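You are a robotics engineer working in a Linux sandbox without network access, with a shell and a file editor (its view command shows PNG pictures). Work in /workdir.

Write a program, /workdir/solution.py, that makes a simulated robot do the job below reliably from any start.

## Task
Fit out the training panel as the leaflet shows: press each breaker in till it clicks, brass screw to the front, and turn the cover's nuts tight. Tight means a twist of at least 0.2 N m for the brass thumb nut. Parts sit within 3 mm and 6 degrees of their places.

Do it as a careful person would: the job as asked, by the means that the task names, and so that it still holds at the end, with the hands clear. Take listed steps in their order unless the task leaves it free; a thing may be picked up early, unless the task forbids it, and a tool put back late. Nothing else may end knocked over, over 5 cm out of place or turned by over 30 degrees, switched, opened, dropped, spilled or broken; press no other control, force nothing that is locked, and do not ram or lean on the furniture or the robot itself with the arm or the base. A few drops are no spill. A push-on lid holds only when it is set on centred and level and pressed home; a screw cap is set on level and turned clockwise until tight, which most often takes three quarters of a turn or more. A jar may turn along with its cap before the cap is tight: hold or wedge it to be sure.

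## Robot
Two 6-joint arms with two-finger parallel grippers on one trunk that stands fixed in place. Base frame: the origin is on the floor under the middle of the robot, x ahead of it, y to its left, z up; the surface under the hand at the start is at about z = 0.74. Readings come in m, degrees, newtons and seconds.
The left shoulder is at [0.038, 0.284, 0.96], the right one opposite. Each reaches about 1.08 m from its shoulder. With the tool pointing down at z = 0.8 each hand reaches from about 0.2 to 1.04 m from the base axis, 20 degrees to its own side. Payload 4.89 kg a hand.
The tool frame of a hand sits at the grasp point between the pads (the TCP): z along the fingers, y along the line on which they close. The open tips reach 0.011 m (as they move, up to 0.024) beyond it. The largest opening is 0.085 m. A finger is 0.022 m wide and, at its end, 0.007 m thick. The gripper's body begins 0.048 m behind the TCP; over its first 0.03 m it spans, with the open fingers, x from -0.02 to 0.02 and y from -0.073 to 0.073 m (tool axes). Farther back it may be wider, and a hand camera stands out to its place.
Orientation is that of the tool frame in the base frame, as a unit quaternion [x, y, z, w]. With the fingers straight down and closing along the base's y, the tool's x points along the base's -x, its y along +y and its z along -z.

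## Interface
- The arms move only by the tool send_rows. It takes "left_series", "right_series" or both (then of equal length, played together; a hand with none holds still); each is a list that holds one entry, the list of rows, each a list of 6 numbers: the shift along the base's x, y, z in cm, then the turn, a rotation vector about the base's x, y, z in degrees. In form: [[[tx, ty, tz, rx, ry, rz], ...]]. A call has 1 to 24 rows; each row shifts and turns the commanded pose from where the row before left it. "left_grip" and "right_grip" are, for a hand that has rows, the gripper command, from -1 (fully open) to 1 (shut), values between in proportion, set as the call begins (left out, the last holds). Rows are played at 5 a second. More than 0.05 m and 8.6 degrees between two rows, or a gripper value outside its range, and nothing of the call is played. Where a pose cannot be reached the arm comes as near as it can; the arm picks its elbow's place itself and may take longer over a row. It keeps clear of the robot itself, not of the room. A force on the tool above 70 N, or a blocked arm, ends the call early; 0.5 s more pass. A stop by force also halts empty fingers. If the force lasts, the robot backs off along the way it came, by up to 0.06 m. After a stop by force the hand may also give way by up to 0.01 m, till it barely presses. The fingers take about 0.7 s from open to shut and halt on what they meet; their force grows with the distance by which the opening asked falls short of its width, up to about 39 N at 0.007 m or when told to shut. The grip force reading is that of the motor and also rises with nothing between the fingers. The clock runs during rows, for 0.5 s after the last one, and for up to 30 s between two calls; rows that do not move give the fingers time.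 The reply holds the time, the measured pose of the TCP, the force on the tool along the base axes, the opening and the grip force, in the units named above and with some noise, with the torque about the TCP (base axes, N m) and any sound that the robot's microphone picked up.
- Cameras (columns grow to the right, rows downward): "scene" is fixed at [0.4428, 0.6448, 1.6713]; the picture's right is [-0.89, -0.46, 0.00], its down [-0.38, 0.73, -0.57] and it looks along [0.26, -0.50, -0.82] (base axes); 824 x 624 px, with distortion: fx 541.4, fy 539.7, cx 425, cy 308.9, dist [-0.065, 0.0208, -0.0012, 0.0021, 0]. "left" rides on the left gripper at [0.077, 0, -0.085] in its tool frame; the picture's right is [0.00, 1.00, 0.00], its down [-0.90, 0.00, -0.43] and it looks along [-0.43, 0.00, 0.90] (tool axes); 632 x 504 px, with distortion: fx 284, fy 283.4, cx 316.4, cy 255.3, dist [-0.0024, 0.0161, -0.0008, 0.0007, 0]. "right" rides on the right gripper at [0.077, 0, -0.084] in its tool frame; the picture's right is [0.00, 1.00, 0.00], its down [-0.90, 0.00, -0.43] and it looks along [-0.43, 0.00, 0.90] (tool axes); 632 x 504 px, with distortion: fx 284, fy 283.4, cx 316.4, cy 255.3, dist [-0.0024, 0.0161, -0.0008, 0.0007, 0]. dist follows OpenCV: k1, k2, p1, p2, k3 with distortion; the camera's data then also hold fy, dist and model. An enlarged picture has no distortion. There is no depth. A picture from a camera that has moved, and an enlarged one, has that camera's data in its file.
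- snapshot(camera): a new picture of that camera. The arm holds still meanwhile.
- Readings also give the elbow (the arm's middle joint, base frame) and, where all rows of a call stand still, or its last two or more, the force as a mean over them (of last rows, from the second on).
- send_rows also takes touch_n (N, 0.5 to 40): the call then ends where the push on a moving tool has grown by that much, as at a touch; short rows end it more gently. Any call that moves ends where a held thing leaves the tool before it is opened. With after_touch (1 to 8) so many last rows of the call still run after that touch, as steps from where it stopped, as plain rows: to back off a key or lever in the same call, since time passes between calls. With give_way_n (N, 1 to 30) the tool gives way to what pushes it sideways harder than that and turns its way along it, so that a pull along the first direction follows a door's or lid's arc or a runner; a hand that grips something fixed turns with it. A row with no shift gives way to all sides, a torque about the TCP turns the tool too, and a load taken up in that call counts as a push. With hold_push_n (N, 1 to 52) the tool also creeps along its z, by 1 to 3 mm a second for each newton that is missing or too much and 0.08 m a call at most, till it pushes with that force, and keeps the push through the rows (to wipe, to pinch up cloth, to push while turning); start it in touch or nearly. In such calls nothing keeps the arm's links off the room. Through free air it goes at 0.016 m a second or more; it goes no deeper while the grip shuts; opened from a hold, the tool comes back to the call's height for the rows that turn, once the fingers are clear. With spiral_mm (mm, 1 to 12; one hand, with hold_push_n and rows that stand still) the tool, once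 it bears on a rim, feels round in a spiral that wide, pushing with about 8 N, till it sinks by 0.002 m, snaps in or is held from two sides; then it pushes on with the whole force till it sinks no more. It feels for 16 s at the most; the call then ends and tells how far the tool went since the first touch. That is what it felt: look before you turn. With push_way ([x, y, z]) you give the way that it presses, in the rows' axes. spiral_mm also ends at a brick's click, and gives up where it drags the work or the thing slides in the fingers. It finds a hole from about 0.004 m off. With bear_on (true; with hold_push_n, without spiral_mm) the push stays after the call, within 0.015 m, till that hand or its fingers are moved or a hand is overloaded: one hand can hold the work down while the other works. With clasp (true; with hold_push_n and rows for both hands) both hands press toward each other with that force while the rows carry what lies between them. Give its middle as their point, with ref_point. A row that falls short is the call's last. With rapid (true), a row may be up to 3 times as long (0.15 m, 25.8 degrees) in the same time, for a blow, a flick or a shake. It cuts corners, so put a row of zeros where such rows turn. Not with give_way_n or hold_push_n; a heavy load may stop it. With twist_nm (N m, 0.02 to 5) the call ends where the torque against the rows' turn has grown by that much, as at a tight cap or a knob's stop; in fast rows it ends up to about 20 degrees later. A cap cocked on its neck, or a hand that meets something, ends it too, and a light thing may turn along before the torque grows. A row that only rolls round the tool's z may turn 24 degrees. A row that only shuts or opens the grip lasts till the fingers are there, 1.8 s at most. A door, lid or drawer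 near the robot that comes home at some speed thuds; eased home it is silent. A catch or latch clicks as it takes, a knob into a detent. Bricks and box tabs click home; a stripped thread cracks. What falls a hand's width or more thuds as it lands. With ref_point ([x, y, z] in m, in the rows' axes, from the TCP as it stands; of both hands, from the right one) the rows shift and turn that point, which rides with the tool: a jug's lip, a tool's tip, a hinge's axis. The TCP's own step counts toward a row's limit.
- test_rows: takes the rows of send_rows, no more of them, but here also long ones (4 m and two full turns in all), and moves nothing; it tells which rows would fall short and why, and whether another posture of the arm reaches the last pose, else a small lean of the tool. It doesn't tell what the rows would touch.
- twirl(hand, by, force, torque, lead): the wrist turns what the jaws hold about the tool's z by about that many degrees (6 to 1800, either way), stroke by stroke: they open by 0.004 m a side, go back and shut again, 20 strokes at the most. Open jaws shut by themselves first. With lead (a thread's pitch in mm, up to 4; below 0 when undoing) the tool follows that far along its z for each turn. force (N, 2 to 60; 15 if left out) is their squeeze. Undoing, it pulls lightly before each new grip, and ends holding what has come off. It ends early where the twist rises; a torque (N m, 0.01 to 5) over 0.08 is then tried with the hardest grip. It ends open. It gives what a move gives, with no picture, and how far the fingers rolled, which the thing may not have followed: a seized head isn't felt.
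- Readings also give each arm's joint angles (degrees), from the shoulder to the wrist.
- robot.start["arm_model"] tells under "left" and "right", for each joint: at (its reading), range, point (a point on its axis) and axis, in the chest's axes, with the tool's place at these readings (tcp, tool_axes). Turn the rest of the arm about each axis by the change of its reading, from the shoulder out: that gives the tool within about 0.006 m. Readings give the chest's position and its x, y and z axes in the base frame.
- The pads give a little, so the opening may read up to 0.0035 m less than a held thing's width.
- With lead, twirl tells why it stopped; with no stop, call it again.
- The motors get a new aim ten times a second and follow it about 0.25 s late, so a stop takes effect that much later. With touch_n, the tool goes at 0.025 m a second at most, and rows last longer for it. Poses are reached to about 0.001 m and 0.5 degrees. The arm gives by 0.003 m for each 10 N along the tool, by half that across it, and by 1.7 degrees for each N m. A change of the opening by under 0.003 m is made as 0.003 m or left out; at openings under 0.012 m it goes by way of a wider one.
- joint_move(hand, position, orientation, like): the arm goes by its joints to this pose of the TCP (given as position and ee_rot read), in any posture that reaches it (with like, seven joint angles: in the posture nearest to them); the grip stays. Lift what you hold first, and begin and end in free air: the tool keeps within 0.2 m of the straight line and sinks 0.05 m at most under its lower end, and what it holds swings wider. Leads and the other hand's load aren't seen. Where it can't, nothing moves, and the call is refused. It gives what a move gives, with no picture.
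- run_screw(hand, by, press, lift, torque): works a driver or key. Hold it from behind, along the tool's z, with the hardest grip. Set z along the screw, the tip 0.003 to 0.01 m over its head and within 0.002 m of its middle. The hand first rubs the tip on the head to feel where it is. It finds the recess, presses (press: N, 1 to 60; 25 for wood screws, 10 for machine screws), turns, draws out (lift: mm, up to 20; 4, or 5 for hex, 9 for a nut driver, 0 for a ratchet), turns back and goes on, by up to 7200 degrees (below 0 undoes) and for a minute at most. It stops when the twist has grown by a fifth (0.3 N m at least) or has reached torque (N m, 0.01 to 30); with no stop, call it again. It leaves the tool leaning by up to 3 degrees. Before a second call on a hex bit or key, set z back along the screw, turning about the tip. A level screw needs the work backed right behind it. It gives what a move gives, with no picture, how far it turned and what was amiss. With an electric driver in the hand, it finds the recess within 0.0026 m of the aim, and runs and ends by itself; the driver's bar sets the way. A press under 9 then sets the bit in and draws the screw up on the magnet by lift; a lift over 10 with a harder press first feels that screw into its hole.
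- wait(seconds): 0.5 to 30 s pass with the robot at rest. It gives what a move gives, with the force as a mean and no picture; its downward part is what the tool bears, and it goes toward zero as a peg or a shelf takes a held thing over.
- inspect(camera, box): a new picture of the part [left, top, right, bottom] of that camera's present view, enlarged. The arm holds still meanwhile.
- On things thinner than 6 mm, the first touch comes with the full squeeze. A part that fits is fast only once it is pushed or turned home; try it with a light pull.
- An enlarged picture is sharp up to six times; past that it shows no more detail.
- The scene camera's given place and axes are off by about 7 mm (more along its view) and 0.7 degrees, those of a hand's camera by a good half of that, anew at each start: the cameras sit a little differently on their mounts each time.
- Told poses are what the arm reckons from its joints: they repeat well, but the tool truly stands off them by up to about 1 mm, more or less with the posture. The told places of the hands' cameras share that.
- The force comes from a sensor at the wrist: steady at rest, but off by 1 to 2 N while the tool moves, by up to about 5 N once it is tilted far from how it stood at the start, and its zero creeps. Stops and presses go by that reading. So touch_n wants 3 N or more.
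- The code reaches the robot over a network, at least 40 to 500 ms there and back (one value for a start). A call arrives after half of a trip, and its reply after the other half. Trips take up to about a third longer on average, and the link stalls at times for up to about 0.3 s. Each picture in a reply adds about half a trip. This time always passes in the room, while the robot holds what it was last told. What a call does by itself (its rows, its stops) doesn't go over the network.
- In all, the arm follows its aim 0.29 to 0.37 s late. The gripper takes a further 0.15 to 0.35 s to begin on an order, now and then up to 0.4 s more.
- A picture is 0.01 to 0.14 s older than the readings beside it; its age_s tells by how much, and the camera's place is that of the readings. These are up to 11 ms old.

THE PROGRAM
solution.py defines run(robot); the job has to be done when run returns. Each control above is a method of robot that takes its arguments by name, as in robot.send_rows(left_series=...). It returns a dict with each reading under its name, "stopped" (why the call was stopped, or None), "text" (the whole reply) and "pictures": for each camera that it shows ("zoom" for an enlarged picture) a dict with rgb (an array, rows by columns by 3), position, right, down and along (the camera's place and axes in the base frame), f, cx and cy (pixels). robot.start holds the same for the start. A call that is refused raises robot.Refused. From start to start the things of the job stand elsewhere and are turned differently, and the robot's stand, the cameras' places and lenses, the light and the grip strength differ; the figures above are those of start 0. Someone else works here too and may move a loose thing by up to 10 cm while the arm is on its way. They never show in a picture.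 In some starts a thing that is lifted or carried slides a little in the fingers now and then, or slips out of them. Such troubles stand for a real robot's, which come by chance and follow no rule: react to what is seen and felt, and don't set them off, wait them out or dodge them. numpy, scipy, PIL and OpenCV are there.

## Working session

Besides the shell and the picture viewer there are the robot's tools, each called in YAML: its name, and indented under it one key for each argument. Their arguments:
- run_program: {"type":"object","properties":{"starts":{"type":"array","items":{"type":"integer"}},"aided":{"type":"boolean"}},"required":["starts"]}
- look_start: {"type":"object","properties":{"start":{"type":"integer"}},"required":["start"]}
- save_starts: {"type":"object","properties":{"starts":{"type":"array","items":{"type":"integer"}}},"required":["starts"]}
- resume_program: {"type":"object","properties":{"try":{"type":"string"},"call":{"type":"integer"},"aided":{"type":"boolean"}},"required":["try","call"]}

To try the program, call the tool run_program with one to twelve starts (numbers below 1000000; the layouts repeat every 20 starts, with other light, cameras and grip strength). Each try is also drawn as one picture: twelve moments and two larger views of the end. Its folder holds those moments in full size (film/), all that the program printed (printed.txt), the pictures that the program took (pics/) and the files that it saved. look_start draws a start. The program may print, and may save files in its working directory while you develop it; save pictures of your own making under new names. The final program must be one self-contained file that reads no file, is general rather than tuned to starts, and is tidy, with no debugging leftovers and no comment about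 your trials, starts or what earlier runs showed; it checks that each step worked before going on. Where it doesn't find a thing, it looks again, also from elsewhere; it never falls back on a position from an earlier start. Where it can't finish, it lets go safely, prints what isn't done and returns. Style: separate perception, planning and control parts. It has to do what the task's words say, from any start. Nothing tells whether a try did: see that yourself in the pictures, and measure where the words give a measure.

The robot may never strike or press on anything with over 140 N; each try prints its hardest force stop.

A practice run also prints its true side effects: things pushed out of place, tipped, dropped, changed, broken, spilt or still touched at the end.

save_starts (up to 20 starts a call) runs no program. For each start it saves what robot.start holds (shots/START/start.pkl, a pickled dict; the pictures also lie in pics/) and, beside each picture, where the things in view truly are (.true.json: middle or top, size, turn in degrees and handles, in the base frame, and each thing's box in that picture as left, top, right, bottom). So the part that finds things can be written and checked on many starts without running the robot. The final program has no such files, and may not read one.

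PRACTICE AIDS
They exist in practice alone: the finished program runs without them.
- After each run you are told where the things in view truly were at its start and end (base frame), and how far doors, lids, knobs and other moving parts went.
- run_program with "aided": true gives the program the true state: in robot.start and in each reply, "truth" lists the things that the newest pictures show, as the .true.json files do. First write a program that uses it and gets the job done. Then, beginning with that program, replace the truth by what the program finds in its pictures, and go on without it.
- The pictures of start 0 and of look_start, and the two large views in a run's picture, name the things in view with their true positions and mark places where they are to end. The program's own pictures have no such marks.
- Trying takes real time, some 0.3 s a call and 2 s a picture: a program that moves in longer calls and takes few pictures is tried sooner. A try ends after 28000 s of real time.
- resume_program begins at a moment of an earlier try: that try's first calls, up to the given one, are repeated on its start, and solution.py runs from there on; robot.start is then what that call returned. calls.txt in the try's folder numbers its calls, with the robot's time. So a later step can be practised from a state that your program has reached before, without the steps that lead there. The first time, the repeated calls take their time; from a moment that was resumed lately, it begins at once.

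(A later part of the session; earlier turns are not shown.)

```bash
cd /workdir && cat src/e_planning.py
```

```text
# =============================================================================
# Planning
# =============================================================================

OPEN = 85               # mm between the pads
CRUISE = 0.10           # m over the table for the lowest point of a travelling hand and its load
HOVER = 0.085           # m that the hand stands back from a grasp to look at it
STEEPEST_LEAN = 63      # degrees from straight down
TRUNK = ((0, -0.45, 0), (0, 0.45, 1.0))     # corners of the plane through the robot's trunk and shoulders


class Kinematics:
    """One arm's joints, from the model that the robot gives."""

    JOINTS = [0, 1, 3, 4, 5, 6]
    COMFORT = np.array([[-150, -85, 14, -55, 30, -168], [150, 100, 155, 260, 150, 168]])

    def __init__(self, model, chest):
        self.home = np.array(model["at"])[self.JOINTS]
        self.points = carry(chest, np.array(model["point"])[self.JOINTS])
        self.axes = unit(np.array(model["axis"])[self.JOINTS] @ chest[:3, :3].T)
        self.tool = chest @ frame_from_axes(model["tool_axes"], model["tcp"])

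    def forward(self, joints):
        """The tool's pose, and a point and the direction of each joint's axis."""
        rotation, shift, points, axes = np.eye(3), np.zeros(3), [], []
        for point, axis, change in zip(self.points, self.axes, joints - self.home):
            points.append(rotation @ point + shift)
            axes.append(rotation @ axis)
            rotation = rotation @ turn(axis, change)
            shift = points[-1] - rotation @ point
        return frame(rotation, shift) @ self.tool, np.array(points), np.array(axes)

    def solve(self, goal, seed=None, slack=0):
        """Joint angles for a tool pose, or None if it is not within comfortable reach."""
        joints = np.array(self.home if seed is None else seed)
        for _ in range(25):
            tool, points, axes = self.forward(joints)
            error = np.r_[goal[:3, 3] - tool[:3, 3], np.cross(tool[:3, 2], goal[:3, 2])]
            if np.abs(error).max() < 1e-4:
                roll = np.degrees(turn_vector(goal[:3, :3] @ tool[:3, :3].T) @ axes[5])
                joints[5] = (joints[5] + roll + 180) % 360 - 180
                inside = (joints > self.COMFORT[0] - slack) & (joints < self.COMFORT[1] + slack)
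                return joints if inside.all() else None
            swing = axes - np.outer(axes @ tool[:3, 2], tool[:3, 2])
            jacobian = np.c_[np.cross(axes, tool[:3, 3] - points), swing][:5]
            change = np.degrees(np.linalg.solve(jacobian @ jacobian.T + 1e-5 * np.eye(5), jacobian @ error))
            joints[:5] += change * min(1, 20 / np.abs(change).max())
        return None

    def link_points(self, joints):
        """Points along the forearm and wrist."""
        tool, points, _ = self.forward(joints)
        chain = np.r_[points[2:5], [carry(tool, (0, 0, -0.242)), carry(tool, (0, 0, -0.18))]]
        return np.linspace(chain[:-1], chain[1:], 6).reshape(-1, 3)

    def path(self, start, goal):
        """Poses and joints along a straight line, turning as the joints do; None if out of reach."""
        first, last = self.solve(start, slack=10), self.solve(goal, slack=5)
        if first is None or last is None:
            return None
        turns = [self.forward(joints)[0] for joints in np.linspace(first, last, 9)]
        swing = 8 * max(gap(a, b)[1] for a, b in zip(turns, turns[1:]))
        count = int(max(gap(start, goal)[0] / 0.04, swing / 7.5)) + 1
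        path, joints = [], first
        for share in np.arange(1, count + 1) / count:
            pose = self.forward(first + share * (last - first))[0]
            pose[:3, 3] = start[:3, 3] + share * (goal[:3, 3] - start[:3, 3])
            joints = self.solve(pose, joints, slack=12)
            if joints is None:
                return None
            path.append((pose, joints))
        return path


def hand_things(tool, opening, load=None):
    """The hand at a tool pose, and the load (a Thing placed in the tool frame) that it holds."""
    carried = [] if load is None else [Thing(load.part, tool @ load.pose)]
    return [Thing(hand(round(opening)), tool)] + carried


def backed_off(tool, distance):
    return shifted(tool, -distance * tool[:3, 2])


def raised(pose, height):
    return shifted(pose, height * EZ)


def is_near(a, b):
    return np.less(gap(a, b), (0.01, 10)).all()


def aimed_at(point, distance, yaw, lean=0.0):
    """The tool pose that puts a point into the middle of the camera's view past the fingers."""
    rotation = pointing_down(yaw, lean)
    return frame(rotation, point - rotation @ (np.array([0.077, 0, -0.085]) + distance * unit(EZ - 0.1 * EX)))


# `hold` is the tool's pose in the part's frame, `opening` that of the fingers on their way to it.
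# A `fitting` grasp can put the part home.
Grasp = namedtuple("Grasp", "grip hold opening fitting")


def symmetries(part):
    return [frame(turn(EZ, yaw)) for yaw in range(0, 360, max(part.yaws[1], 30))]


def grasps(part, play=15):
    """The ways to hold a part in which the pads overlap it by 4 mm at least."""
    for grip, angle, side in itertools.product(part.grips, range(-150, 151, 15), SIDES):
        approach = turn(grip.axis, angle) @ grip.way
        sideways = approach - (approach @ grip.way) * grip.way
        tips = grip.point - 11 * np.linalg.norm(sideways) * grip.way + grip.sink * sideways
        across = np.cross(side * grip.axis, approach)
        pad = tips - 4 * approach + (grip.width / 2 - 1.5) * grip.axis + np.outer(np.arange(-10, 11), across)
        if part.shape.distances(MM * pad).min() < 0:
            hold = frame(np.c_[across, side * grip.axis, approach], MM * (tips - fingertip(grip.width) * approach))
            for symmetry in symmetries(part)[:max(1, len(symmetries(part)) // 2)]:
                yield Grasp(grip, symmetry @ hold, min(grip.width + play, OPEN), grip is part.grips[0] and angle == 0)


def lean_of(tool):
    return 180 - tilt_of(tool)


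def swing(load):
    """How far the end of a load would sink if it turned between the pads."""
    return 0.3 * np.abs(carry(load.pose, load.shape.corners)[:, 0]).max() if load else 0


def can_hold(thing, grasp, slack=0):
    """Whether this grasp keeps hand and camera off what the thing rests on, to within `slack` mm and degrees."""
    tool, floor = thing.pose @ grasp.hold, thing.bottom + (1 - slack) * MM
    return (lean_of(tool) <= STEEPEST_LEAN + slack and Thing(hand(grasp.grip.width), tool).bottom > floor
            and Thing(CAMERA_HOUSING, tool).bottom > floor + 0.018)


# Carry `thing` with this arm and grasp to `target`: its `seat` on the panel, or else a place on the table.
Move = namedtuple("Move", "side thing grasp target seat")


class Scene:
    """What is known to be where."""

    def __init__(self):
        self.table = self.panel = self.leaflet = None
        self.loose, self.filled = [], []
        self.strays = []        # parts that went astray, as they were last known
        self.doubted = []       # sightings that a close look did not bear out

    @property
    def height(self):
        return self.table.height if self.table else TABLE_HEIGHT

    def things(self, without=None):
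        return [thing for thing in (self.panel, self.leaflet, *self.loose) if thing and thing is not without]

    def taken(self, without=None):
        """Where no other part can be: the things, and the room under the leaflet."""
        return [*self.things(without), Thing(LEAFLET_STAND, self.leaflet.pose)]

    def fill(self, seat):
        self.filled.append(seat)
        self.panel = Thing(fitted_panel(self.filled), self.panel.pose)

    def lose(self, thing):
        self.loose = [other for other in self.loose if other is not thing]
        self.strays.append(thing)

    def pose_of(self, seat):
        return self.panel.pose @ frame(place=seat.place)

    def is_at_seat(self, thing, seat):
        """Whether a thing stands in or just on its seat, the right way round."""
        local = inverse(self.pose_of(seat)) @ thing.pose
        aligned = min(gap(local, symmetry)[1] for symmetry in symmetries(thing.part)) < (20 if seat.part is NUT else 5)
        return aligned and np.linalg.norm(local[:2, 3]) < 3 * MM and local[2, 3] < (10 if seat.part is NUT else 4) * MM

    def open_table(self, lift):
        """The table beside the known things, as a region to search."""
        def allows(points):
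            taken = np.any([thing.encloses(points, 5 * MM) for thing in self.things()], axis=0)
            return self.table.carries(points) & ~taken

        return Region(self.height + lift, allows)

    def is_on_panel(self, thing):
        return thing.clearance([self.panel], 3 * MM) < 3 * MM


class Planner:
    """Chooses routes and moves that keep clear of everything in the scene."""

    def __init__(self, scene, kinematics):
        self.scene, self.kinematics = scene, kinematics
        self.failed = []        # arms and tool poses of moves that went wrong
        self.blocked = []       # tool poses at which the fingers did not get hold

    def note_failure(self, move):
        """Makes the same grasp and placing less welcome next time."""
        target = self.scene.pose_of(move.seat) @ move.target if move.seat else move.target
        self.failed += [(move.side, pose @ move.grasp.hold) for pose in (move.thing.pose, target)]

    def drawn_in(self, side, tool):
        """A tool pose a little higher and nearer to the middle of the arm's range."""
        return shifted(tool, 0.03 * (EZ + unit((self.kinematics[side].tool - tool)[:3, 3] + MM * EZ)))

    def room(self, side, tool, joints, opening, load=None, enough=0.02, without=None):
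        """Least distance between the scene and the arm, hand, camera and load."""
        others = self.scene.things(without)
        links = self.kinematics[side].link_points(joints)
        housing = Thing(CAMERA_HOUSING, tool)
        enough = min(enough, links[:, 2].min() - 0.08 - self.scene.height, housing.bottom - 0.015 - self.scene.height,
                     np.linalg.norm(links - np.clip(links, *TRUNK), axis=1).min() - 0.23,
                     *(other.distance_to(links, 0.07 + enough) - 0.07 for other in others))
        for thing in hand_things(tool, opening, load) + [housing]:
            enough = thing.clearance(others, enough)
        return enough

    def is_free(self, side, tool, opening, load=None):
        joints = self.kinematics[side].solve(tool)
        return joints is not None and self.room(side, tool, joints, opening, load) >= 0.02

    def route(self, side, start, goal, opening, load):
        """Tool poses that lead up from the start, across, and down to the goal; None if there is no way."""
        kinematics = self.kinematics[side]
        ends = [(pose, kinematics.solve(pose, slack=10)) for pose in (start, goal)]
        if any(joints is None for _, joints in ends):
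            return None
        needed = min(0.015, *(self.room(side, pose, joints, opening, load) - 2 * MM for pose, joints in ends))
        lows = [min(thing.bottom for thing in hand_things(pose, opening, load)) - swing(load) for pose in (start, goal)]
        close = gap(start, goal)[0] < 0.03 and gap(start, goal)[1] < 15
        for extra, detour in itertools.product((0, 0.04, 0.09, 0.15), (0, 0.12, 0.24)):
            rises = [extra + (0 if close else max(0, self.scene.height + CRUISE - low)) for low in lows]
            corners = [start, raised(start, rises[0]), raised(goal, rises[1]), goal]
            if detour:
                corners[2:2] = [shifted(pose, -detour * EX) for pose in corners[1:3]]
            legs = [kinematics.path(a, b) for a, b in zip(corners, corners[1:]) if not np.allclose(a, b)]
            if all(legs) and all(self.room(side, *step, opening, load) >= needed for leg in legs for step in leg):
                return [pose for leg in legs for pose, _ in leg + leg[-1:]]
        return None

    def _rate(self, side, tools, opening, without=None):
        """How good a row of poses is for an arm: 0 if any is out of reach or too tight."""
        least, strain, joints = 8 * MM, 0, None
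        for tool in tools:
            joints = self.kinematics[side].solve(tool, joints)
            if joints is None:
                return 0
            least = self.room(side, tool, joints, opening, enough=least, without=without)
            strain = max(strain, abs(joints[5]) / 120 + 3 * ramp(joints[2], 45, 10) + abs(joints[4] - 90) / 40)
            if least < 1.5 * MM:
                return 0
        failures = sum(arm == side and is_near(pose, tools[0]) for arm, pose in self.failed)
        return (10 + least / MM - strain) / (1 + 0.5 * failures)

    def rate_pick(self, side, thing, grasp, slack=0):
        tool = thing.pose @ grasp.hold
        if not can_hold(thing, grasp, slack) or sum(is_near(pose, tool) for pose in self.blocked) > 1:
            return 0
        tools = [backed_off(tool, d) for d in (0, 0.015, 0.035, 0.06, HOVER)]
        tools += [raised(tool, d) for d in (0.02, 0.05, CRUISE)]
        return self._rate(side, tools, grasp.opening, thing)

    def rate_place(self, side, thing, grasp, target):
        tool = target @ grasp.hold
        tools = [raised(tool, d) for d in (0, 0.04, CRUISE)] + [backed_off(tool, HOVER)]
        return self._rate(side, tools, grasp.opening, thing)

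    def direct_moves(self, thing, seat):
        """Rated moves that take a thing straight to its seat."""
        for side, grasp in itertools.product(self.kinematics, grasps(thing.part)):
            picking = grasp.fitting and self.rate_pick(side, thing, grasp)
            for symmetry in symmetries(thing.part)[::1 + 2 * (thing.part is NUT)] if picking else ():
                target = self.scene.pose_of(seat) @ symmetry
                placing = self.rate_place(side, thing, grasp, target)
                if placing:
                    yield picking + placing, Move(side, thing, grasp, symmetry, seat)

    def free_spots(self, thing, near):
        """A few bare places on the table, the nearest to a point first."""
        table = self.scene.table
        spots = np.array(list(itertools.product(np.arange(0.34, 0.9, 0.02), np.arange(-0.54, 0.55, 0.02),
                                                [table.height])))
        radius = thing.shape.radius + 0.01
        spots = spots[table.room_at(spots) > radius]
        for other in self.scene.things(thing):
            spots = spots[~other.encloses(spots + 0.01 * EZ, radius + 0.01)]
        for _ in range(8):
            if len(spots):
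                spot = spots[np.argmin(np.linalg.norm(spots - near, axis=1) - np.minimum(table.room_at(spots), 0.1))]
                spots = spots[np.linalg.norm(spots - spot, axis=1) > 0.09]
                yield spot

    def picks(self, thing, rest, play=15):
        """The arms and grasps that can take a thing and set it down resting like this, the best first."""
        rated = []
        for grasp, side in itertools.product(grasps(thing.part, play), self.kinematics):
            rating = can_hold(Thing(thing.part, frame(rest)), grasp) and self.rate_pick(side, thing, grasp)
            if rating:
                lean = max(lean_of(thing.pose @ grasp.hold), lean_of(frame(rest) @ grasp.hold))
                rated.append((rating - grasp.grip.width / 20 - lean / 10, side, grasp))
        return [pick[1:] for pick in sorted(rated, key=lambda pick: -pick[0])]

    def relay(self, thing, near, rest, is_useful):
        """A move that sets a thing down, resting like this, on a bare and useful place near a point."""
        spots = list(self.free_spots(thing, near))
        lift = np.ptp(thing.shape.corners @ rest[2]) / 2
        rotations = [turn(EZ, yaw) @ rest for yaw in range(0, 360, 30)]
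        picks = self.picks(thing, rest) or self.picks(thing, rest, play=7)
        for spot, (side, grasp) in itertools.product(spots, picks[:8]):
            targets = [frame(rotation, spot + lift * EZ - rotation @ thing.shape.middle) for rotation in rotations]
            rated = [(self.rate_place(side, thing, grasp, target), target) for target in targets]
            for placing, target in sorted(rated, key=lambda pair: -pair[0])[:3]:
                if placing and is_useful(Thing(thing.part, target)):
                    return Move(side, thing, grasp, target, None)
        return None

    def relays(self, pairs):
        """Moves after which a thing can go to its seat, or else be stood up, or else has more room."""
        for rest in (UPRIGHT, *ON_SIDE, *ON_END):
            for thing, seat in pairs:
                def is_useful(moved):
                    return any(self.direct_moves(moved, seat) if rest is UPRIGHT else self.picks(moved, UPRIGHT))

                if any(np.allclose(rest, possible) for possible in thing.part.rests):
                    yield self.relay(thing, (thing.middle + self.scene.pose_of(seat)[:3, 3]) / 2, rest, is_useful)
        for (thing, _), other in itertools.product(pairs, self.scene.loose):
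            if other is not thing and thing.clearance([other], 0.03) < 0.03:
                rest = max(other.part.rests, key=lambda rest: rest[2] @ other.pose[2, :3])
                yield self.relay(other, other.middle, rest, lambda moved: thing.clearance([moved], 0.06) >= 0.06)

    def next_move(self, seats):
        """The best move toward filling one of these seats, or None. What lies on the panel comes first."""
        scene = self.scene
        pairs = [(thing, seat) for seat in seats for thing in scene.loose if thing.part is seat.part]
        pairs = ([pair for pair in pairs if scene.is_at_seat(*pair)]
                 or [pair for pair in pairs if scene.is_on_panel(pair[0])] or pairs)
        for seat in seats:
            rated = [move for thing, goal in pairs if goal is seat for move in self.direct_moves(thing, seat)]
            if rated:
                return max(rated, key=lambda move: move[0])[1]
        return next(filter(None, self.relays(pairs)), None)
```

```bash
cd /workdir && sed -n 1,290p src/f_control.py
```

```text
# =============================================================================
# Control
# =============================================================================

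WIDE_BOX = (316, 150, 188)      # column, row and half width of the part of a picture that is enlarged
PICK_BOX = (316, 200, 170)
WORK_BOX = (316, 255, 215)
LOW_HOVER = 0.023               # m over its seat, where a part is lined up
TIGHT = 0.3                     # N m
GUESSED = 0.2                   # least merit of a sighting that deserves a close look,
SEEN = 0.35                     # of one that is believed where it was expected,
CLEARLY_SEEN = 0.5              # of one that is believed anywhere,
PLAIN = 0.67                    # and of one that leaves no doubt in a single picture


class Mishap(Exception):
    """A step did not go as planned; looking again and trying again may help."""


class Arm:
    """One arm with its gripper and camera."""

    def __init__(self, robot, readings, side):
        self.robot, self.readings, self.side = robot, readings, side
        self.camera = Camera()
        self.load = None
        self.width = None
        self.let_go = None
        self.sounds = []

    def read(self, name):
        return np.array(self.readings[f"{self.side}_{name}"])

    @property
    def pose(self):
        return frame(Rotation.from_quat(self.read("ee_rot")).as_matrix(), self.read("position"))

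    @property
    def opening(self):
        return float(self.read("opening")) / MM

    @property
    def held(self):
        """The load, placed in the base frame."""
        return Thing(self.load.part, self.pose @ self.load.pose)

    def call(self, control, **arguments):
        """Calls one of the robot's moving controls and gives its reply."""
        try:
            reply = getattr(self.robot, control)(**arguments)
        except self.robot.Refused as refusal:
            raise Mishap(f"the robot refused a move: {refusal}") from refusal
        self.readings.update(reply)
        self.sounds.append(str(reply.get("heard", "")))
        if self.load and self.opening < max(self.width - 5, 3):
            name, self.width = self.load.part.name, self.opening
            if self.opening < 3 or "left the tool" in (reply["stopped"] or ""):
                self.unload()
            raise Mishap(f"the {name} slipped from the grip")
        return reply

    def unload(self):
        """Notes where the load is as it leaves the fingers."""
        if self.load:
            self.load, self.let_go = None, self.held

    def send(self, rows, opening=None, **options):
        options[f"{self.side}_series"] = [np.array(rows, float).tolist()]
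        if opening is not None:
            options[f"{self.side}_grip"] = float(1 - 2 * opening / OPEN)
        return self.call("send_rows", **options)["stopped"]

    def follow(self, poses, opening=None, **options):
        """Moves through tool poses; gives the reason if it was stopped on the way."""
        poses = [self.pose, *poses]
        rows = [np.r_[(b - a)[:3, 3] * 100, np.degrees(turn_vector(b[:3, :3] @ a[:3, :3].T))]
                for a, b in zip(poses, poses[1:])]
        for first in range(0, len(rows), 24):
            stopped = self.send(rows[first:first + 24], opening, **options)
            if stopped:
                return stopped
        return None

    def glide(self, goal, step, **options):
        """Moves on a straight line in steps of this length."""
        start = self.pose
        distance, angle = gap(start, goal)
        change = np.r_[(goal - start)[:3, 3], turn_vector(goal[:3, :3] @ start[:3, :3].T)]
        count = int(max(distance / step, angle / 4)) + 1
        shares = np.r_[np.arange(1, count + 1) / count, 1]
        return self.follow(nudge(np.outer(shares, change), start[:3, 3]) @ start, **options)

    def feel_way(self, goal):
        """Moves through a gap, stopping at a touch; tells whether it got there."""
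        return any(not self.glide(goal, 5 * MM, touch_n=7) for _ in range(2)) or gap(self.pose, goal)[0] < 2.5 * MM

    def reach(self, goal):
        if not self.feel_way(goal):
            raise Mishap(f"the {self.side} hand met something on its way")

    def settle(self, goal):
        """Takes up what a move has left over, unless it is within the joints' play."""
        distance, angle = gap(self.pose, goal)
        if distance > 0.7 * MM or angle > 0.4:
            self.glide(goal, 5 * MM)

    def set_opening(self, opening):
        self.send([np.zeros(6)], opening)

    def release(self, opening):
        self.unload()
        self.set_opening(opening)

    def look(self, part=WIDE_BOX):
        column, row, half = part
        corners = [column - half, row - 0.797 * half, column + half, row + 0.797 * half]
        picture = self.robot.inspect(camera=self.side, box=[max(0, round(c)) for c in corners])["pictures"]["zoom"]
        return View(picture, self.camera, self.pose, hand_things(self.pose, self.opening))


class Worker:
    """The steps of the job, each checked by sight, touch or sound."""

    def __init__(self, robot):
        readings = dict(robot.start)
        chest = frame_from_axes(readings["chest axes"], readings["chest position"])
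        self.arms = {side: Arm(robot, readings, side) for side in ("left", "right")}
        self.scene = Scene()
        self.planner = Planner(self.scene, {side: Kinematics(readings["arm_model"][side], chest)
                                            for side in self.arms})

    # ---- getting about ----

    def travel(self, arm, goal, opening=None):
        """Moves through free air, the other arm out of the way."""
        for other in self.arms.values():
            if other is not arm:
                self.park(other)
        self._drive(arm, goal, opening)

    def _drive(self, arm, goal, opening):
        for _ in range(4):
            route = self.planner.route(arm.side, arm.pose, goal, max(arm.opening, opening or 0), arm.load)
            if route is None:
                arm.feel_way(self.planner.drawn_in(arm.side, arm.pose))
            elif arm.follow(route or [goal], opening):
                arm.send([np.zeros(6)] * 3)
            elif gap(arm.pose, goal)[0] < 3 * MM and gap(arm.pose, goal)[1] < 1.5:
                return
        raise Mishap(f"the {arm.side} arm did not get where it should")

    def park(self, arm):
        place = (0.42, 0.52 if arm.side == "left" else -0.52, self.scene.height + 0.32)
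        if np.linalg.norm(arm.pose[:3, 3] - place) > 0.02:
            self._drive(arm, frame(pointing_down(0), place), None)

    def look_from(self, arm, tool):
        """A picture from this pose, or None if the arm cannot stand there."""
        if not self.planner.is_free(arm.side, tool, OPEN):
            return None
        self.travel(arm, tool, OPEN)
        return arm.look()

    # ---- getting to know the scene ----

    def survey(self, shift=np.zeros(3)):
        """Pictures of the whole table from above."""
        views = []
        for side, (outer, inner) in (("right", (-0.36, -0.09)), ("left", (0.38, 0.11))):
            arm = self.arms[side]
            places = [(0.53, outer), (0.78, outer), (0.78, inner), (0.53, inner)]
            tools = [frame(pointing_down(0), np.r_[place, self.scene.height + 0.35] + shift) for place in places]
            taken = list(filter(None, (self.look_from(arm, tool) for tool in tools)))
            if arm.camera.table_colour is None:
                arm.camera.balance(taken)
            views += taken
        return views

    def look_closely(self, point, count):
        """So many pictures of a place from nearby, from different sides."""
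        arm = self.arms["left" if point[1] > 0 else "right"]
        stands = ((0, 5), (80, 22), (0, 32), (-80, 22), (40, 35), (-40, 35), (130, 15), (-130, 15), (0, 50))
        views = (self.look_from(arm, aimed_at(point, 0.28, yaw, lean)) for yaw, lean in stands)
        return list(itertools.islice(filter(None, views), count))

    def find_fixtures(self, views):
        """Finds the table, the panel and the leaflet."""
        scene = self.scene
        scene.table = scene.table or Table(views, scene.height)
        panel = scene.panel
        if not panel or worth_of(panel, best_views(views, panel.middle), scene.things(panel)) < CLEARLY_SEEN:
            found, worth = find_panel(fitted_panel(scene.filled), views, Region(scene.height, scene.table.carries))
            if worth > CLEARLY_SEEN:
                scene.panel = found
            elif not panel:
                raise Mishap("the panel is not to be seen")
        if scene.leaflet is None:
            ahead = aimed_at(np.array([0.95, scene.panel.middle[1], scene.height + 0.13]), 0.56, 0, 48)
            views = list(filter(None, [self.look_from(self.arms["left"], ahead)])) + views
            beside = Region(scene.height + 4 * MM, lambda points: ~scene.panel.encloses(points, 5 * MM))
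            found = detect(LEAFLET, 1, views, beside, [scene.panel])
            if not found or found[0][1] < SEEN:
                raise Mishap("the leaflet is not to be seen")
            scene.leaflet = found[0][0]

    def calibrate_cameras(self):
        """Looks at the panel from several sides with each hand."""
        panel, views = self.scene.panel, []
        stands = ((0.32, 0, 30), (0.3, 70, 25), (0.24, 120, 0), (0.33, 0, 0), (0.24, -120, 0), (0.3, -70, 25))
        for side in ("left", "right"):
            arm, base = self.arms[side], self.planner.kinematics[side].points[0]
            toward = unit((panel.middle - base) * (1, 1, 0))
            heading = np.degrees(np.arctan2(toward[1], toward[0]))
            for distance, yaw, lean in stands:
                tools = (aimed_at(panel.pose[:3, 3] + 0.015 * EZ - short * toward, distance, heading + yaw, lean)
                         for short in (0, 0.05, 0.1, 0.15))
                views += itertools.islice(filter(None, (self.look_from(arm, tool) for tool in tools)), 1)
        panel.pose = calibrate(panel, views)
        if panel.pose is None:
            self.scene.panel = None
            raise Mishap("the pictures of the panel do not agree")

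    def read_leaflet(self):
        leaflet = self.scene.leaflet
        for side, distance, lean in (("left", 0.4, 35), ("right", 0.4, 35), ("left", 0.46, 50), ("right", 0.36, 45)):
            view = self.look_from(self.arms[side], aimed_at(leaflet.middle, distance, yaw_of(leaflet.pose) + 90, lean))
            found = view and locate(leaflet.shape, leaflet.pose, [view], spread(10, 2))
            if found and found.merit > SEEN:
                leaflet.pose = found.pose
                order = read_order(view, leaflet)
                if order:
                    return order
        self.scene.leaflet = None
        raise Mishap("the leaflet cannot be read")

    def seek(self, part, near):
        """Looks round a place from several sides for a part in any pose; notes and gives it if it is there."""
        scene = self.scene
        place = np.r_[near[:2], scene.height]
        views = self.look_closely(place + 0.03 * EZ, 4)
        thing, worth = find_anyhow(part, place, views, scene.taken()) if len(views) > 1 else (None, 0)
        if worth < CLEARLY_SEEN:
            return None
        thing.checks = 1
        scene.loose.append(thing)
        return thing

    def find_again(self, thing):
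        """Seeks a thing that may have been moved, or that may lie otherwise than it seemed."""
        self.scene.loose.remove(thing)
        found = self.seek(thing.part, thing.middle)
        if not found:
            self.scene.doubted.append(thing)
            raise Mishap(f"the {thing.part.name} is not where it was")
        found.checks += thing.checks

    def find_loose(self, views, seats):
        """Finds the parts for these seats: strays first, then those on the table, then the rest by any clue."""
        scene = self.scene

        def missing(part):
            return max(0, sum(seat.part is part for seat in seats) - sum(thing.part is part for thing in scene.loose))

        scene.loose = list(filter(None, [self.seek(stray.part, stray.middle) for stray in scene.strays]))
        hints = []
        for part in filter(missing, PARTS):
            region = scene.open_table(0.015 if part is COVER else 0.006)
            found = detect(part, missing(part), views, region, scene.taken(), scene.doubted)
            scene.loose += [thing for thing, worth in found if worth > CLEARLY_SEEN]
            hints += [thing for thing, worth in found if GUESSED < worth <= CLEARLY_SEEN]
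        for part in PARTS:
            clues = [thing.middle for thing in hints + scene.strays if thing.part is part]
            for clue in clues + [carry(scene.panel.pose, 0.085 * end * EX) for end in SIDES]:
                if missing(part):
                    self.seek(part, clue)
        scene.strays = [thing for thing in scene.strays if missing(thing.part)]
        scene.doubted += [thing for thing in hints if missing(thing.part)]

    def measure(self, thing, view):
        """Measures a loose thing and its neighbours from nearby; tells whether it is plainly where it was."""
        scene = self.scene
        found = measure_loose(thing, [view], spread(2, 1.5) if thing.checks else spread(4, 3), scene.things(thing))
        if found.merit * min(1, found.share / 0.3) < PLAIN - 0.16 * thing.checks:
            return False
        thing.pose = found.pose
        for other in scene.loose:
            if other is not thing and not other.checks and np.linalg.norm(other.middle - thing.middle) < NEARBY:
                found = measure_loose(other, [view], spread(3, 2), scene.things(other))
                if found.merit > CLEARLY_SEEN + 0.1 and found.share > 0.5:
                    other.pose = found.pose
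```

```bash
cd /workdir && sed -n 290,570p src/f_control.py
```

```text
                    other.pose = found.pose
        return True

    # ---- handling ----

    @staticmethod
    def close_on(arm, thing, grasp):
        """Brings the fingers round a thing and shuts them. Where they have little room, they feel to either side."""
        tool = thing.pose @ grasp.hold
        for aside in (0, 2.5, -2.5) if grasp.opening < grasp.grip.width + 8 else (0,):
            goal = shifted(tool, aside * MM * tool[:3, 1])
            arm.reach(backed_off(goal, 0.02))
            arm.settle(backed_off(goal, 0.02))
            if arm.feel_way(goal):
                arm.set_opening(0)
                if abs(arm.opening - grasp.grip.width + 0.5) < 3.5:
                    return
                break
        raise Mishap(f"the fingers did not close on the {thing.part.name}")

    def take(self, arm, move):
        """Takes hold of the thing; gives False if a close look calls for another plan."""
        thing, grasp = move.thing, move.grasp
        hover = backed_off(thing.pose @ grasp.hold, HOVER)
        self.travel(arm, hover, grasp.opening)
        if not self.measure(thing, arm.look(PICK_BOX)):
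            self.find_again(thing)
            return False
        tool = thing.pose @ grasp.hold
        distance, angle = gap(backed_off(tool, HOVER), hover)
        if distance > 0.025 or angle > 15 or not self.planner.rate_pick(arm.side, thing, grasp, slack=2):
            return False
        arm.glide(backed_off(tool, HOVER - 0.015), 0.01)
        try:
            self.close_on(arm, thing, grasp)
        except Mishap:
            self.planner.blocked.append(tool)
            arm.set_opening(grasp.opening)
            arm.glide(backed_off(tool, HOVER), 0.01)
            raise
        arm.load, arm.width = Thing(thing.part, inverse(grasp.hold)), arm.opening
        self.scene.loose.remove(thing)
        return True

    def check_load(self, arm, view):
        """Measures how the part sits in the fingers."""
        found = measure_held(arm.held, arm.pose, view, self.scene.things())
        if found.support < 0.6:
            raise Mishap(f"the {arm.load.part.name} is not seen in the fingers")
        arm.load.pose = inverse(arm.pose) @ found.pose

    def check_panel(self, view, doubt, others=()):
        """Measures the panel afresh, if the picture shows enough of it."""
        panel = self.scene.panel
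        found = locate(panel.shape, panel.pose, [view], spread([doubt, doubt, 0.7], [0.03, 0.03, doubt / 4]), others)
        if found.merit > SEEN:
            panel.pose = found.pose
        elif found.share > 0.25:
            raise Mishap("the panel is not where it was")

    def let_down(self, arm, opening):
        """Lowers the load onto whatever is beneath it, and lets go once that bears it."""
        if not arm.glide(raised(arm.pose, self.scene.height - arm.held.bottom - 0.012), 2 * MM, touch_n=5):
            raise Mishap(f"the {arm.load.part.name} finds nothing to stand on")
        arm.release(opening)
        self.scene.loose.append(arm.let_go)
        arm.glide(backed_off(arm.pose, HOVER), 0.01)

    def set_down(self, arm, target, opening):
        """Stands the load on the table and lets go."""
        self.travel(arm, raised(target @ inverse(arm.load.pose), CRUISE))
        with contextlib.suppress(Mishap):
            self.check_load(arm, arm.look(WORK_BOX))
        tool = target @ inverse(arm.load.pose)
        arm.glide(raised(tool, CRUISE - 0.015), 0.01)
        arm.reach(raised(tool, 0.012))
        self.let_down(arm, opening)

    def put_back(self, arm, move):
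        """Frees the hand after a mishap: the load goes back to its place, or else onto a bare patch."""
        thing = move.thing
        spots = self.planner.free_spots(thing, thing.middle)
        for target in (thing.pose, *(shifted(thing.pose, (spot - thing.middle) * (1, 1, 0)) for spot in spots)):
            with contextlib.suppress(Mishap):
                if arm.load and self.planner.kinematics[arm.side].solve(target @ move.grasp.hold) is not None:
                    self.set_down(arm, target, move.grasp.opening)
        if arm.load:
            self.let_down(arm, move.grasp.opening)

    def seated_tool(self, arm, move):
        """The tool's pose when the load sits in its seat."""
        return self.scene.pose_of(move.seat) @ move.target @ inverse(arm.load.pose)

    def line_up(self, arm, move, doubt):
        """Measures part and panel in one picture, and gives the tool's pose at the seat."""
        view = arm.look(WORK_BOX)
        self.check_load(arm, view)
        self.check_panel(view, doubt, hand_things(arm.pose, arm.opening, arm.load)[1:])
        return self.seated_tool(arm, move)

    def lower_into_seat(self, arm, move):
        """Brings the load down into its seat, or for a nut onto the thread."""
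        high = CRUISE + swing(arm.load) - move.seat.place[2]
        engaged = (9.5 if move.seat.part is NUT else 3) * MM
        self.travel(arm, raised(self.seated_tool(arm, move), high))
        tool = self.line_up(arm, move, 2)
        arm.settle(raised(tool, high))
        arm.reach(raised(tool, LOW_HOVER))
        for attempt in range(4):
            tool = self.line_up(arm, move, 0.7)
            arm.settle(raised(tool, LOW_HOVER))
            for touch in (6, 10):
                arm.glide(raised(tool, -6 * MM), 2 * MM, touch_n=touch)
                if (arm.pose - tool)[2, 3] < engaged:
                    return
            if attempt:
                arm.send([np.zeros(6)] * 3, hold_push_n=8, spiral_mm=3)
                if (arm.pose - tool)[2, 3] < engaged:
                    return
            arm.glide(raised(tool, LOW_HOVER), 5 * MM)
        raise Mishap(f"the {move.seat.part.name} does not go into its place")

    def press_home(self, arm, move):
        """Presses a breaker till it clicks. One that is home already stays silent, and yields no further."""
        for force in (26, 40):
            arm.glide(raised(arm.pose, -(0.7 * force + 6) * MM), 1.6 * MM, touch_n=force)
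            if any("snap" in sound or "click" in sound for sound in arm.sounds):
                return
        if (arm.pose - self.seated_tool(arm, move))[2, 3] > 1.5 * MM:
            raise Mishap("the breaker does not click")

    def square_up(self, arm, move):
        """Takes a nut anew, on its thread, if it has slid in the fingers."""
        square = inverse(move.grasp.hold)
        square[1, 3] = arm.load.pose[1, 3]
        distance, angle = gap(square, arm.load.pose)
        if distance > 3 * MM or angle > 4:
            tool = frame((self.scene.pose_of(move.seat) @ move.target)[:3, :3], arm.held.pose[:3, 3]) @ inverse(square)
            arm.release(move.grasp.opening)
            arm.reach(tool)

    def screw_home(self, arm, move):
        """Turns the nut until it resists with the torque asked for."""
        self.square_up(arm, move)
        arm.unload()
        for _ in range(7):
            stopped = arm.call("twirl", hand=arm.side, by=1800, lead=1.0, torque=TIGHT)["stopped"] or ""
            if "torque asked" in stopped:
                return
            if "nothing" in stopped:
                break
        raise Mishap("the nut does not come tight")

    def is_seated(self, move, view):
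        """Whether a picture shows the part in its seat."""
        part, scene = move.seat.part, self.scene
        self.check_panel(view, 1, [Thing(part, scene.pose_of(move.seat) @ move.target)])
        wanted = Thing(part, scene.pose_of(move.seat) @ move.target)
        found = locate(part.shape, wanted.pose, [view], spread(1.5, 1), [scene.panel], margin=0.07)
        distance = np.linalg.norm(carry(found.pose, part.shape.middle) - wanted.middle)
        return found.merit > SEEN and distance < 2.8 * MM and tilt_of(found.pose) < 5

    def check_seated(self, arm, move):
        """Looks at the part in its seat, from elsewhere too if need be, and counts the seat as filled."""
        if not self.is_seated(move, arm.look(WIDE_BOX if move.seat.part is COVER else PICK_BOX)):
            views = self.look_closely(carry(self.scene.pose_of(move.seat), move.seat.part.shape.middle), 2)
            if not views or not all(self.is_seated(move, view) for view in views):
                raise Mishap(f"the {move.seat.part.name} does not sit in its place")
        self.scene.fill(move.seat)

    def fit_in(self, arm, move, at_seat):
        """Puts the load home on the panel, lets go and checks it."""
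        arm.sounds.clear()
        try:
            if not at_seat:
                self.lower_into_seat(arm, move)
            if move.seat.part.how == "press":
                self.press_home(arm, move)
            elif move.seat.part.how == "screw":
                self.screw_home(arm, move)
            else:
                arm.glide(raised(arm.pose, -0.012), 1.6 * MM, touch_n=10)
            arm.unload()
        finally:
            if not arm.load:
                arm.set_opening(move.grasp.grip.width + 12)
            arm.glide(raised(arm.pose, HOVER), 0.01)
        self.check_seated(arm, move)

    def carry_out(self, move):
        arm, origin = self.arms[move.side], move.thing
        arm.let_go = None
        try:
            if not self.take(arm, move):
                return
            at_seat = move.seat and self.scene.is_at_seat(origin, move.seat)
            if not at_seat:
                arm.glide(raised(arm.pose, max(self.scene.height + CRUISE - origin.bottom, 0.03)), 0.015)
            if move.seat:
                self.fit_in(arm, move, at_seat)
            else:
                self.set_down(arm, move.target, move.grasp.opening)
        except Mishap:
            self.planner.note_failure(move)
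            if arm.load:
                self.put_back(arm, move)
            self.scene.lose(arm.let_go or origin)
            raise


class Job:
    """Works through the leaflet, looking again whenever a step goes wrong."""

    MOST_MISHAPS = 9        # in a row, with no part fitted between them
    SURVEY_SHIFTS = MM * np.array([(0, 0, 0), (-40, 50, 0), (40, -50, 20), (0, 0, 70)])

    def __init__(self, robot):
        self.worker = Worker(robot)
        self.scene = self.worker.scene
        self.steps = None

    def open_seats(self):
        """The empty seats of each step that is not finished."""
        steps = ([seat for seat in step if all(seat is not done for done in self.scene.filled)] for step in self.steps)
        return [step for step in steps if step]

    def look_around(self, shift):
        worker = self.worker
        views = worker.survey(shift)
        worker.find_fixtures(views)
        if self.steps is None:
            worker.calibrate_cameras()
            self.scene.table = Table(views, self.scene.panel.pose[2, 3])
            self.steps = job_steps(worker.read_leaflet())
        worker.find_loose(views, sum(self.open_seats(), []))

    def next_move(self, seats):
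        """Plans a move; where none is found, measures the parts from several sides and plans once more."""
        move = self.worker.planner.next_move(seats)
        if move is None:
            for thing in list(self.scene.loose):
                if not thing.checks and any(thing.part is seat.part for seat in seats):
                    self.worker.find_again(thing)
            self.worker.planner.blocked.clear()
            move = self.worker.planner.next_move(seats)
        return move

    def work(self):
        idle = 0
        while self.open_seats():
            seats, filled = self.open_seats()[0], len(self.scene.filled)
            move = self.next_move(seats)
            if move is None or idle > 12:
                raise Mishap(f"no way is seen to bring the {seats[0].part.name}")
            self.worker.carry_out(move)
            idle = 0 if len(self.scene.filled) > filled else idle + 1

    def run(self):
        mishaps = 0
        while mishaps < self.MOST_MISHAPS:
            filled = len(self.scene.filled)
            try:
                self.look_around(self.SURVEY_SHIFTS[mishaps % len(self.SURVEY_SHIFTS)])
                self.work()
                break
            except Mishap as mishap:
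                print(f"Looking again: {mishap}.")
            mishaps = 0 if len(self.scene.filled) > filled else mishaps + 1
        for arm in self.worker.arms.values():
            with contextlib.suppress(Mishap):
                self.worker.park(arm)
        missing = [seat.part.name for step in self.open_seats() for seat in step] if self.steps else ["everything"]
        print("Not done: " + ", ".join(missing) if missing else "The panel is fitted out.")


def run(robot):
    Job(robot).run()
```

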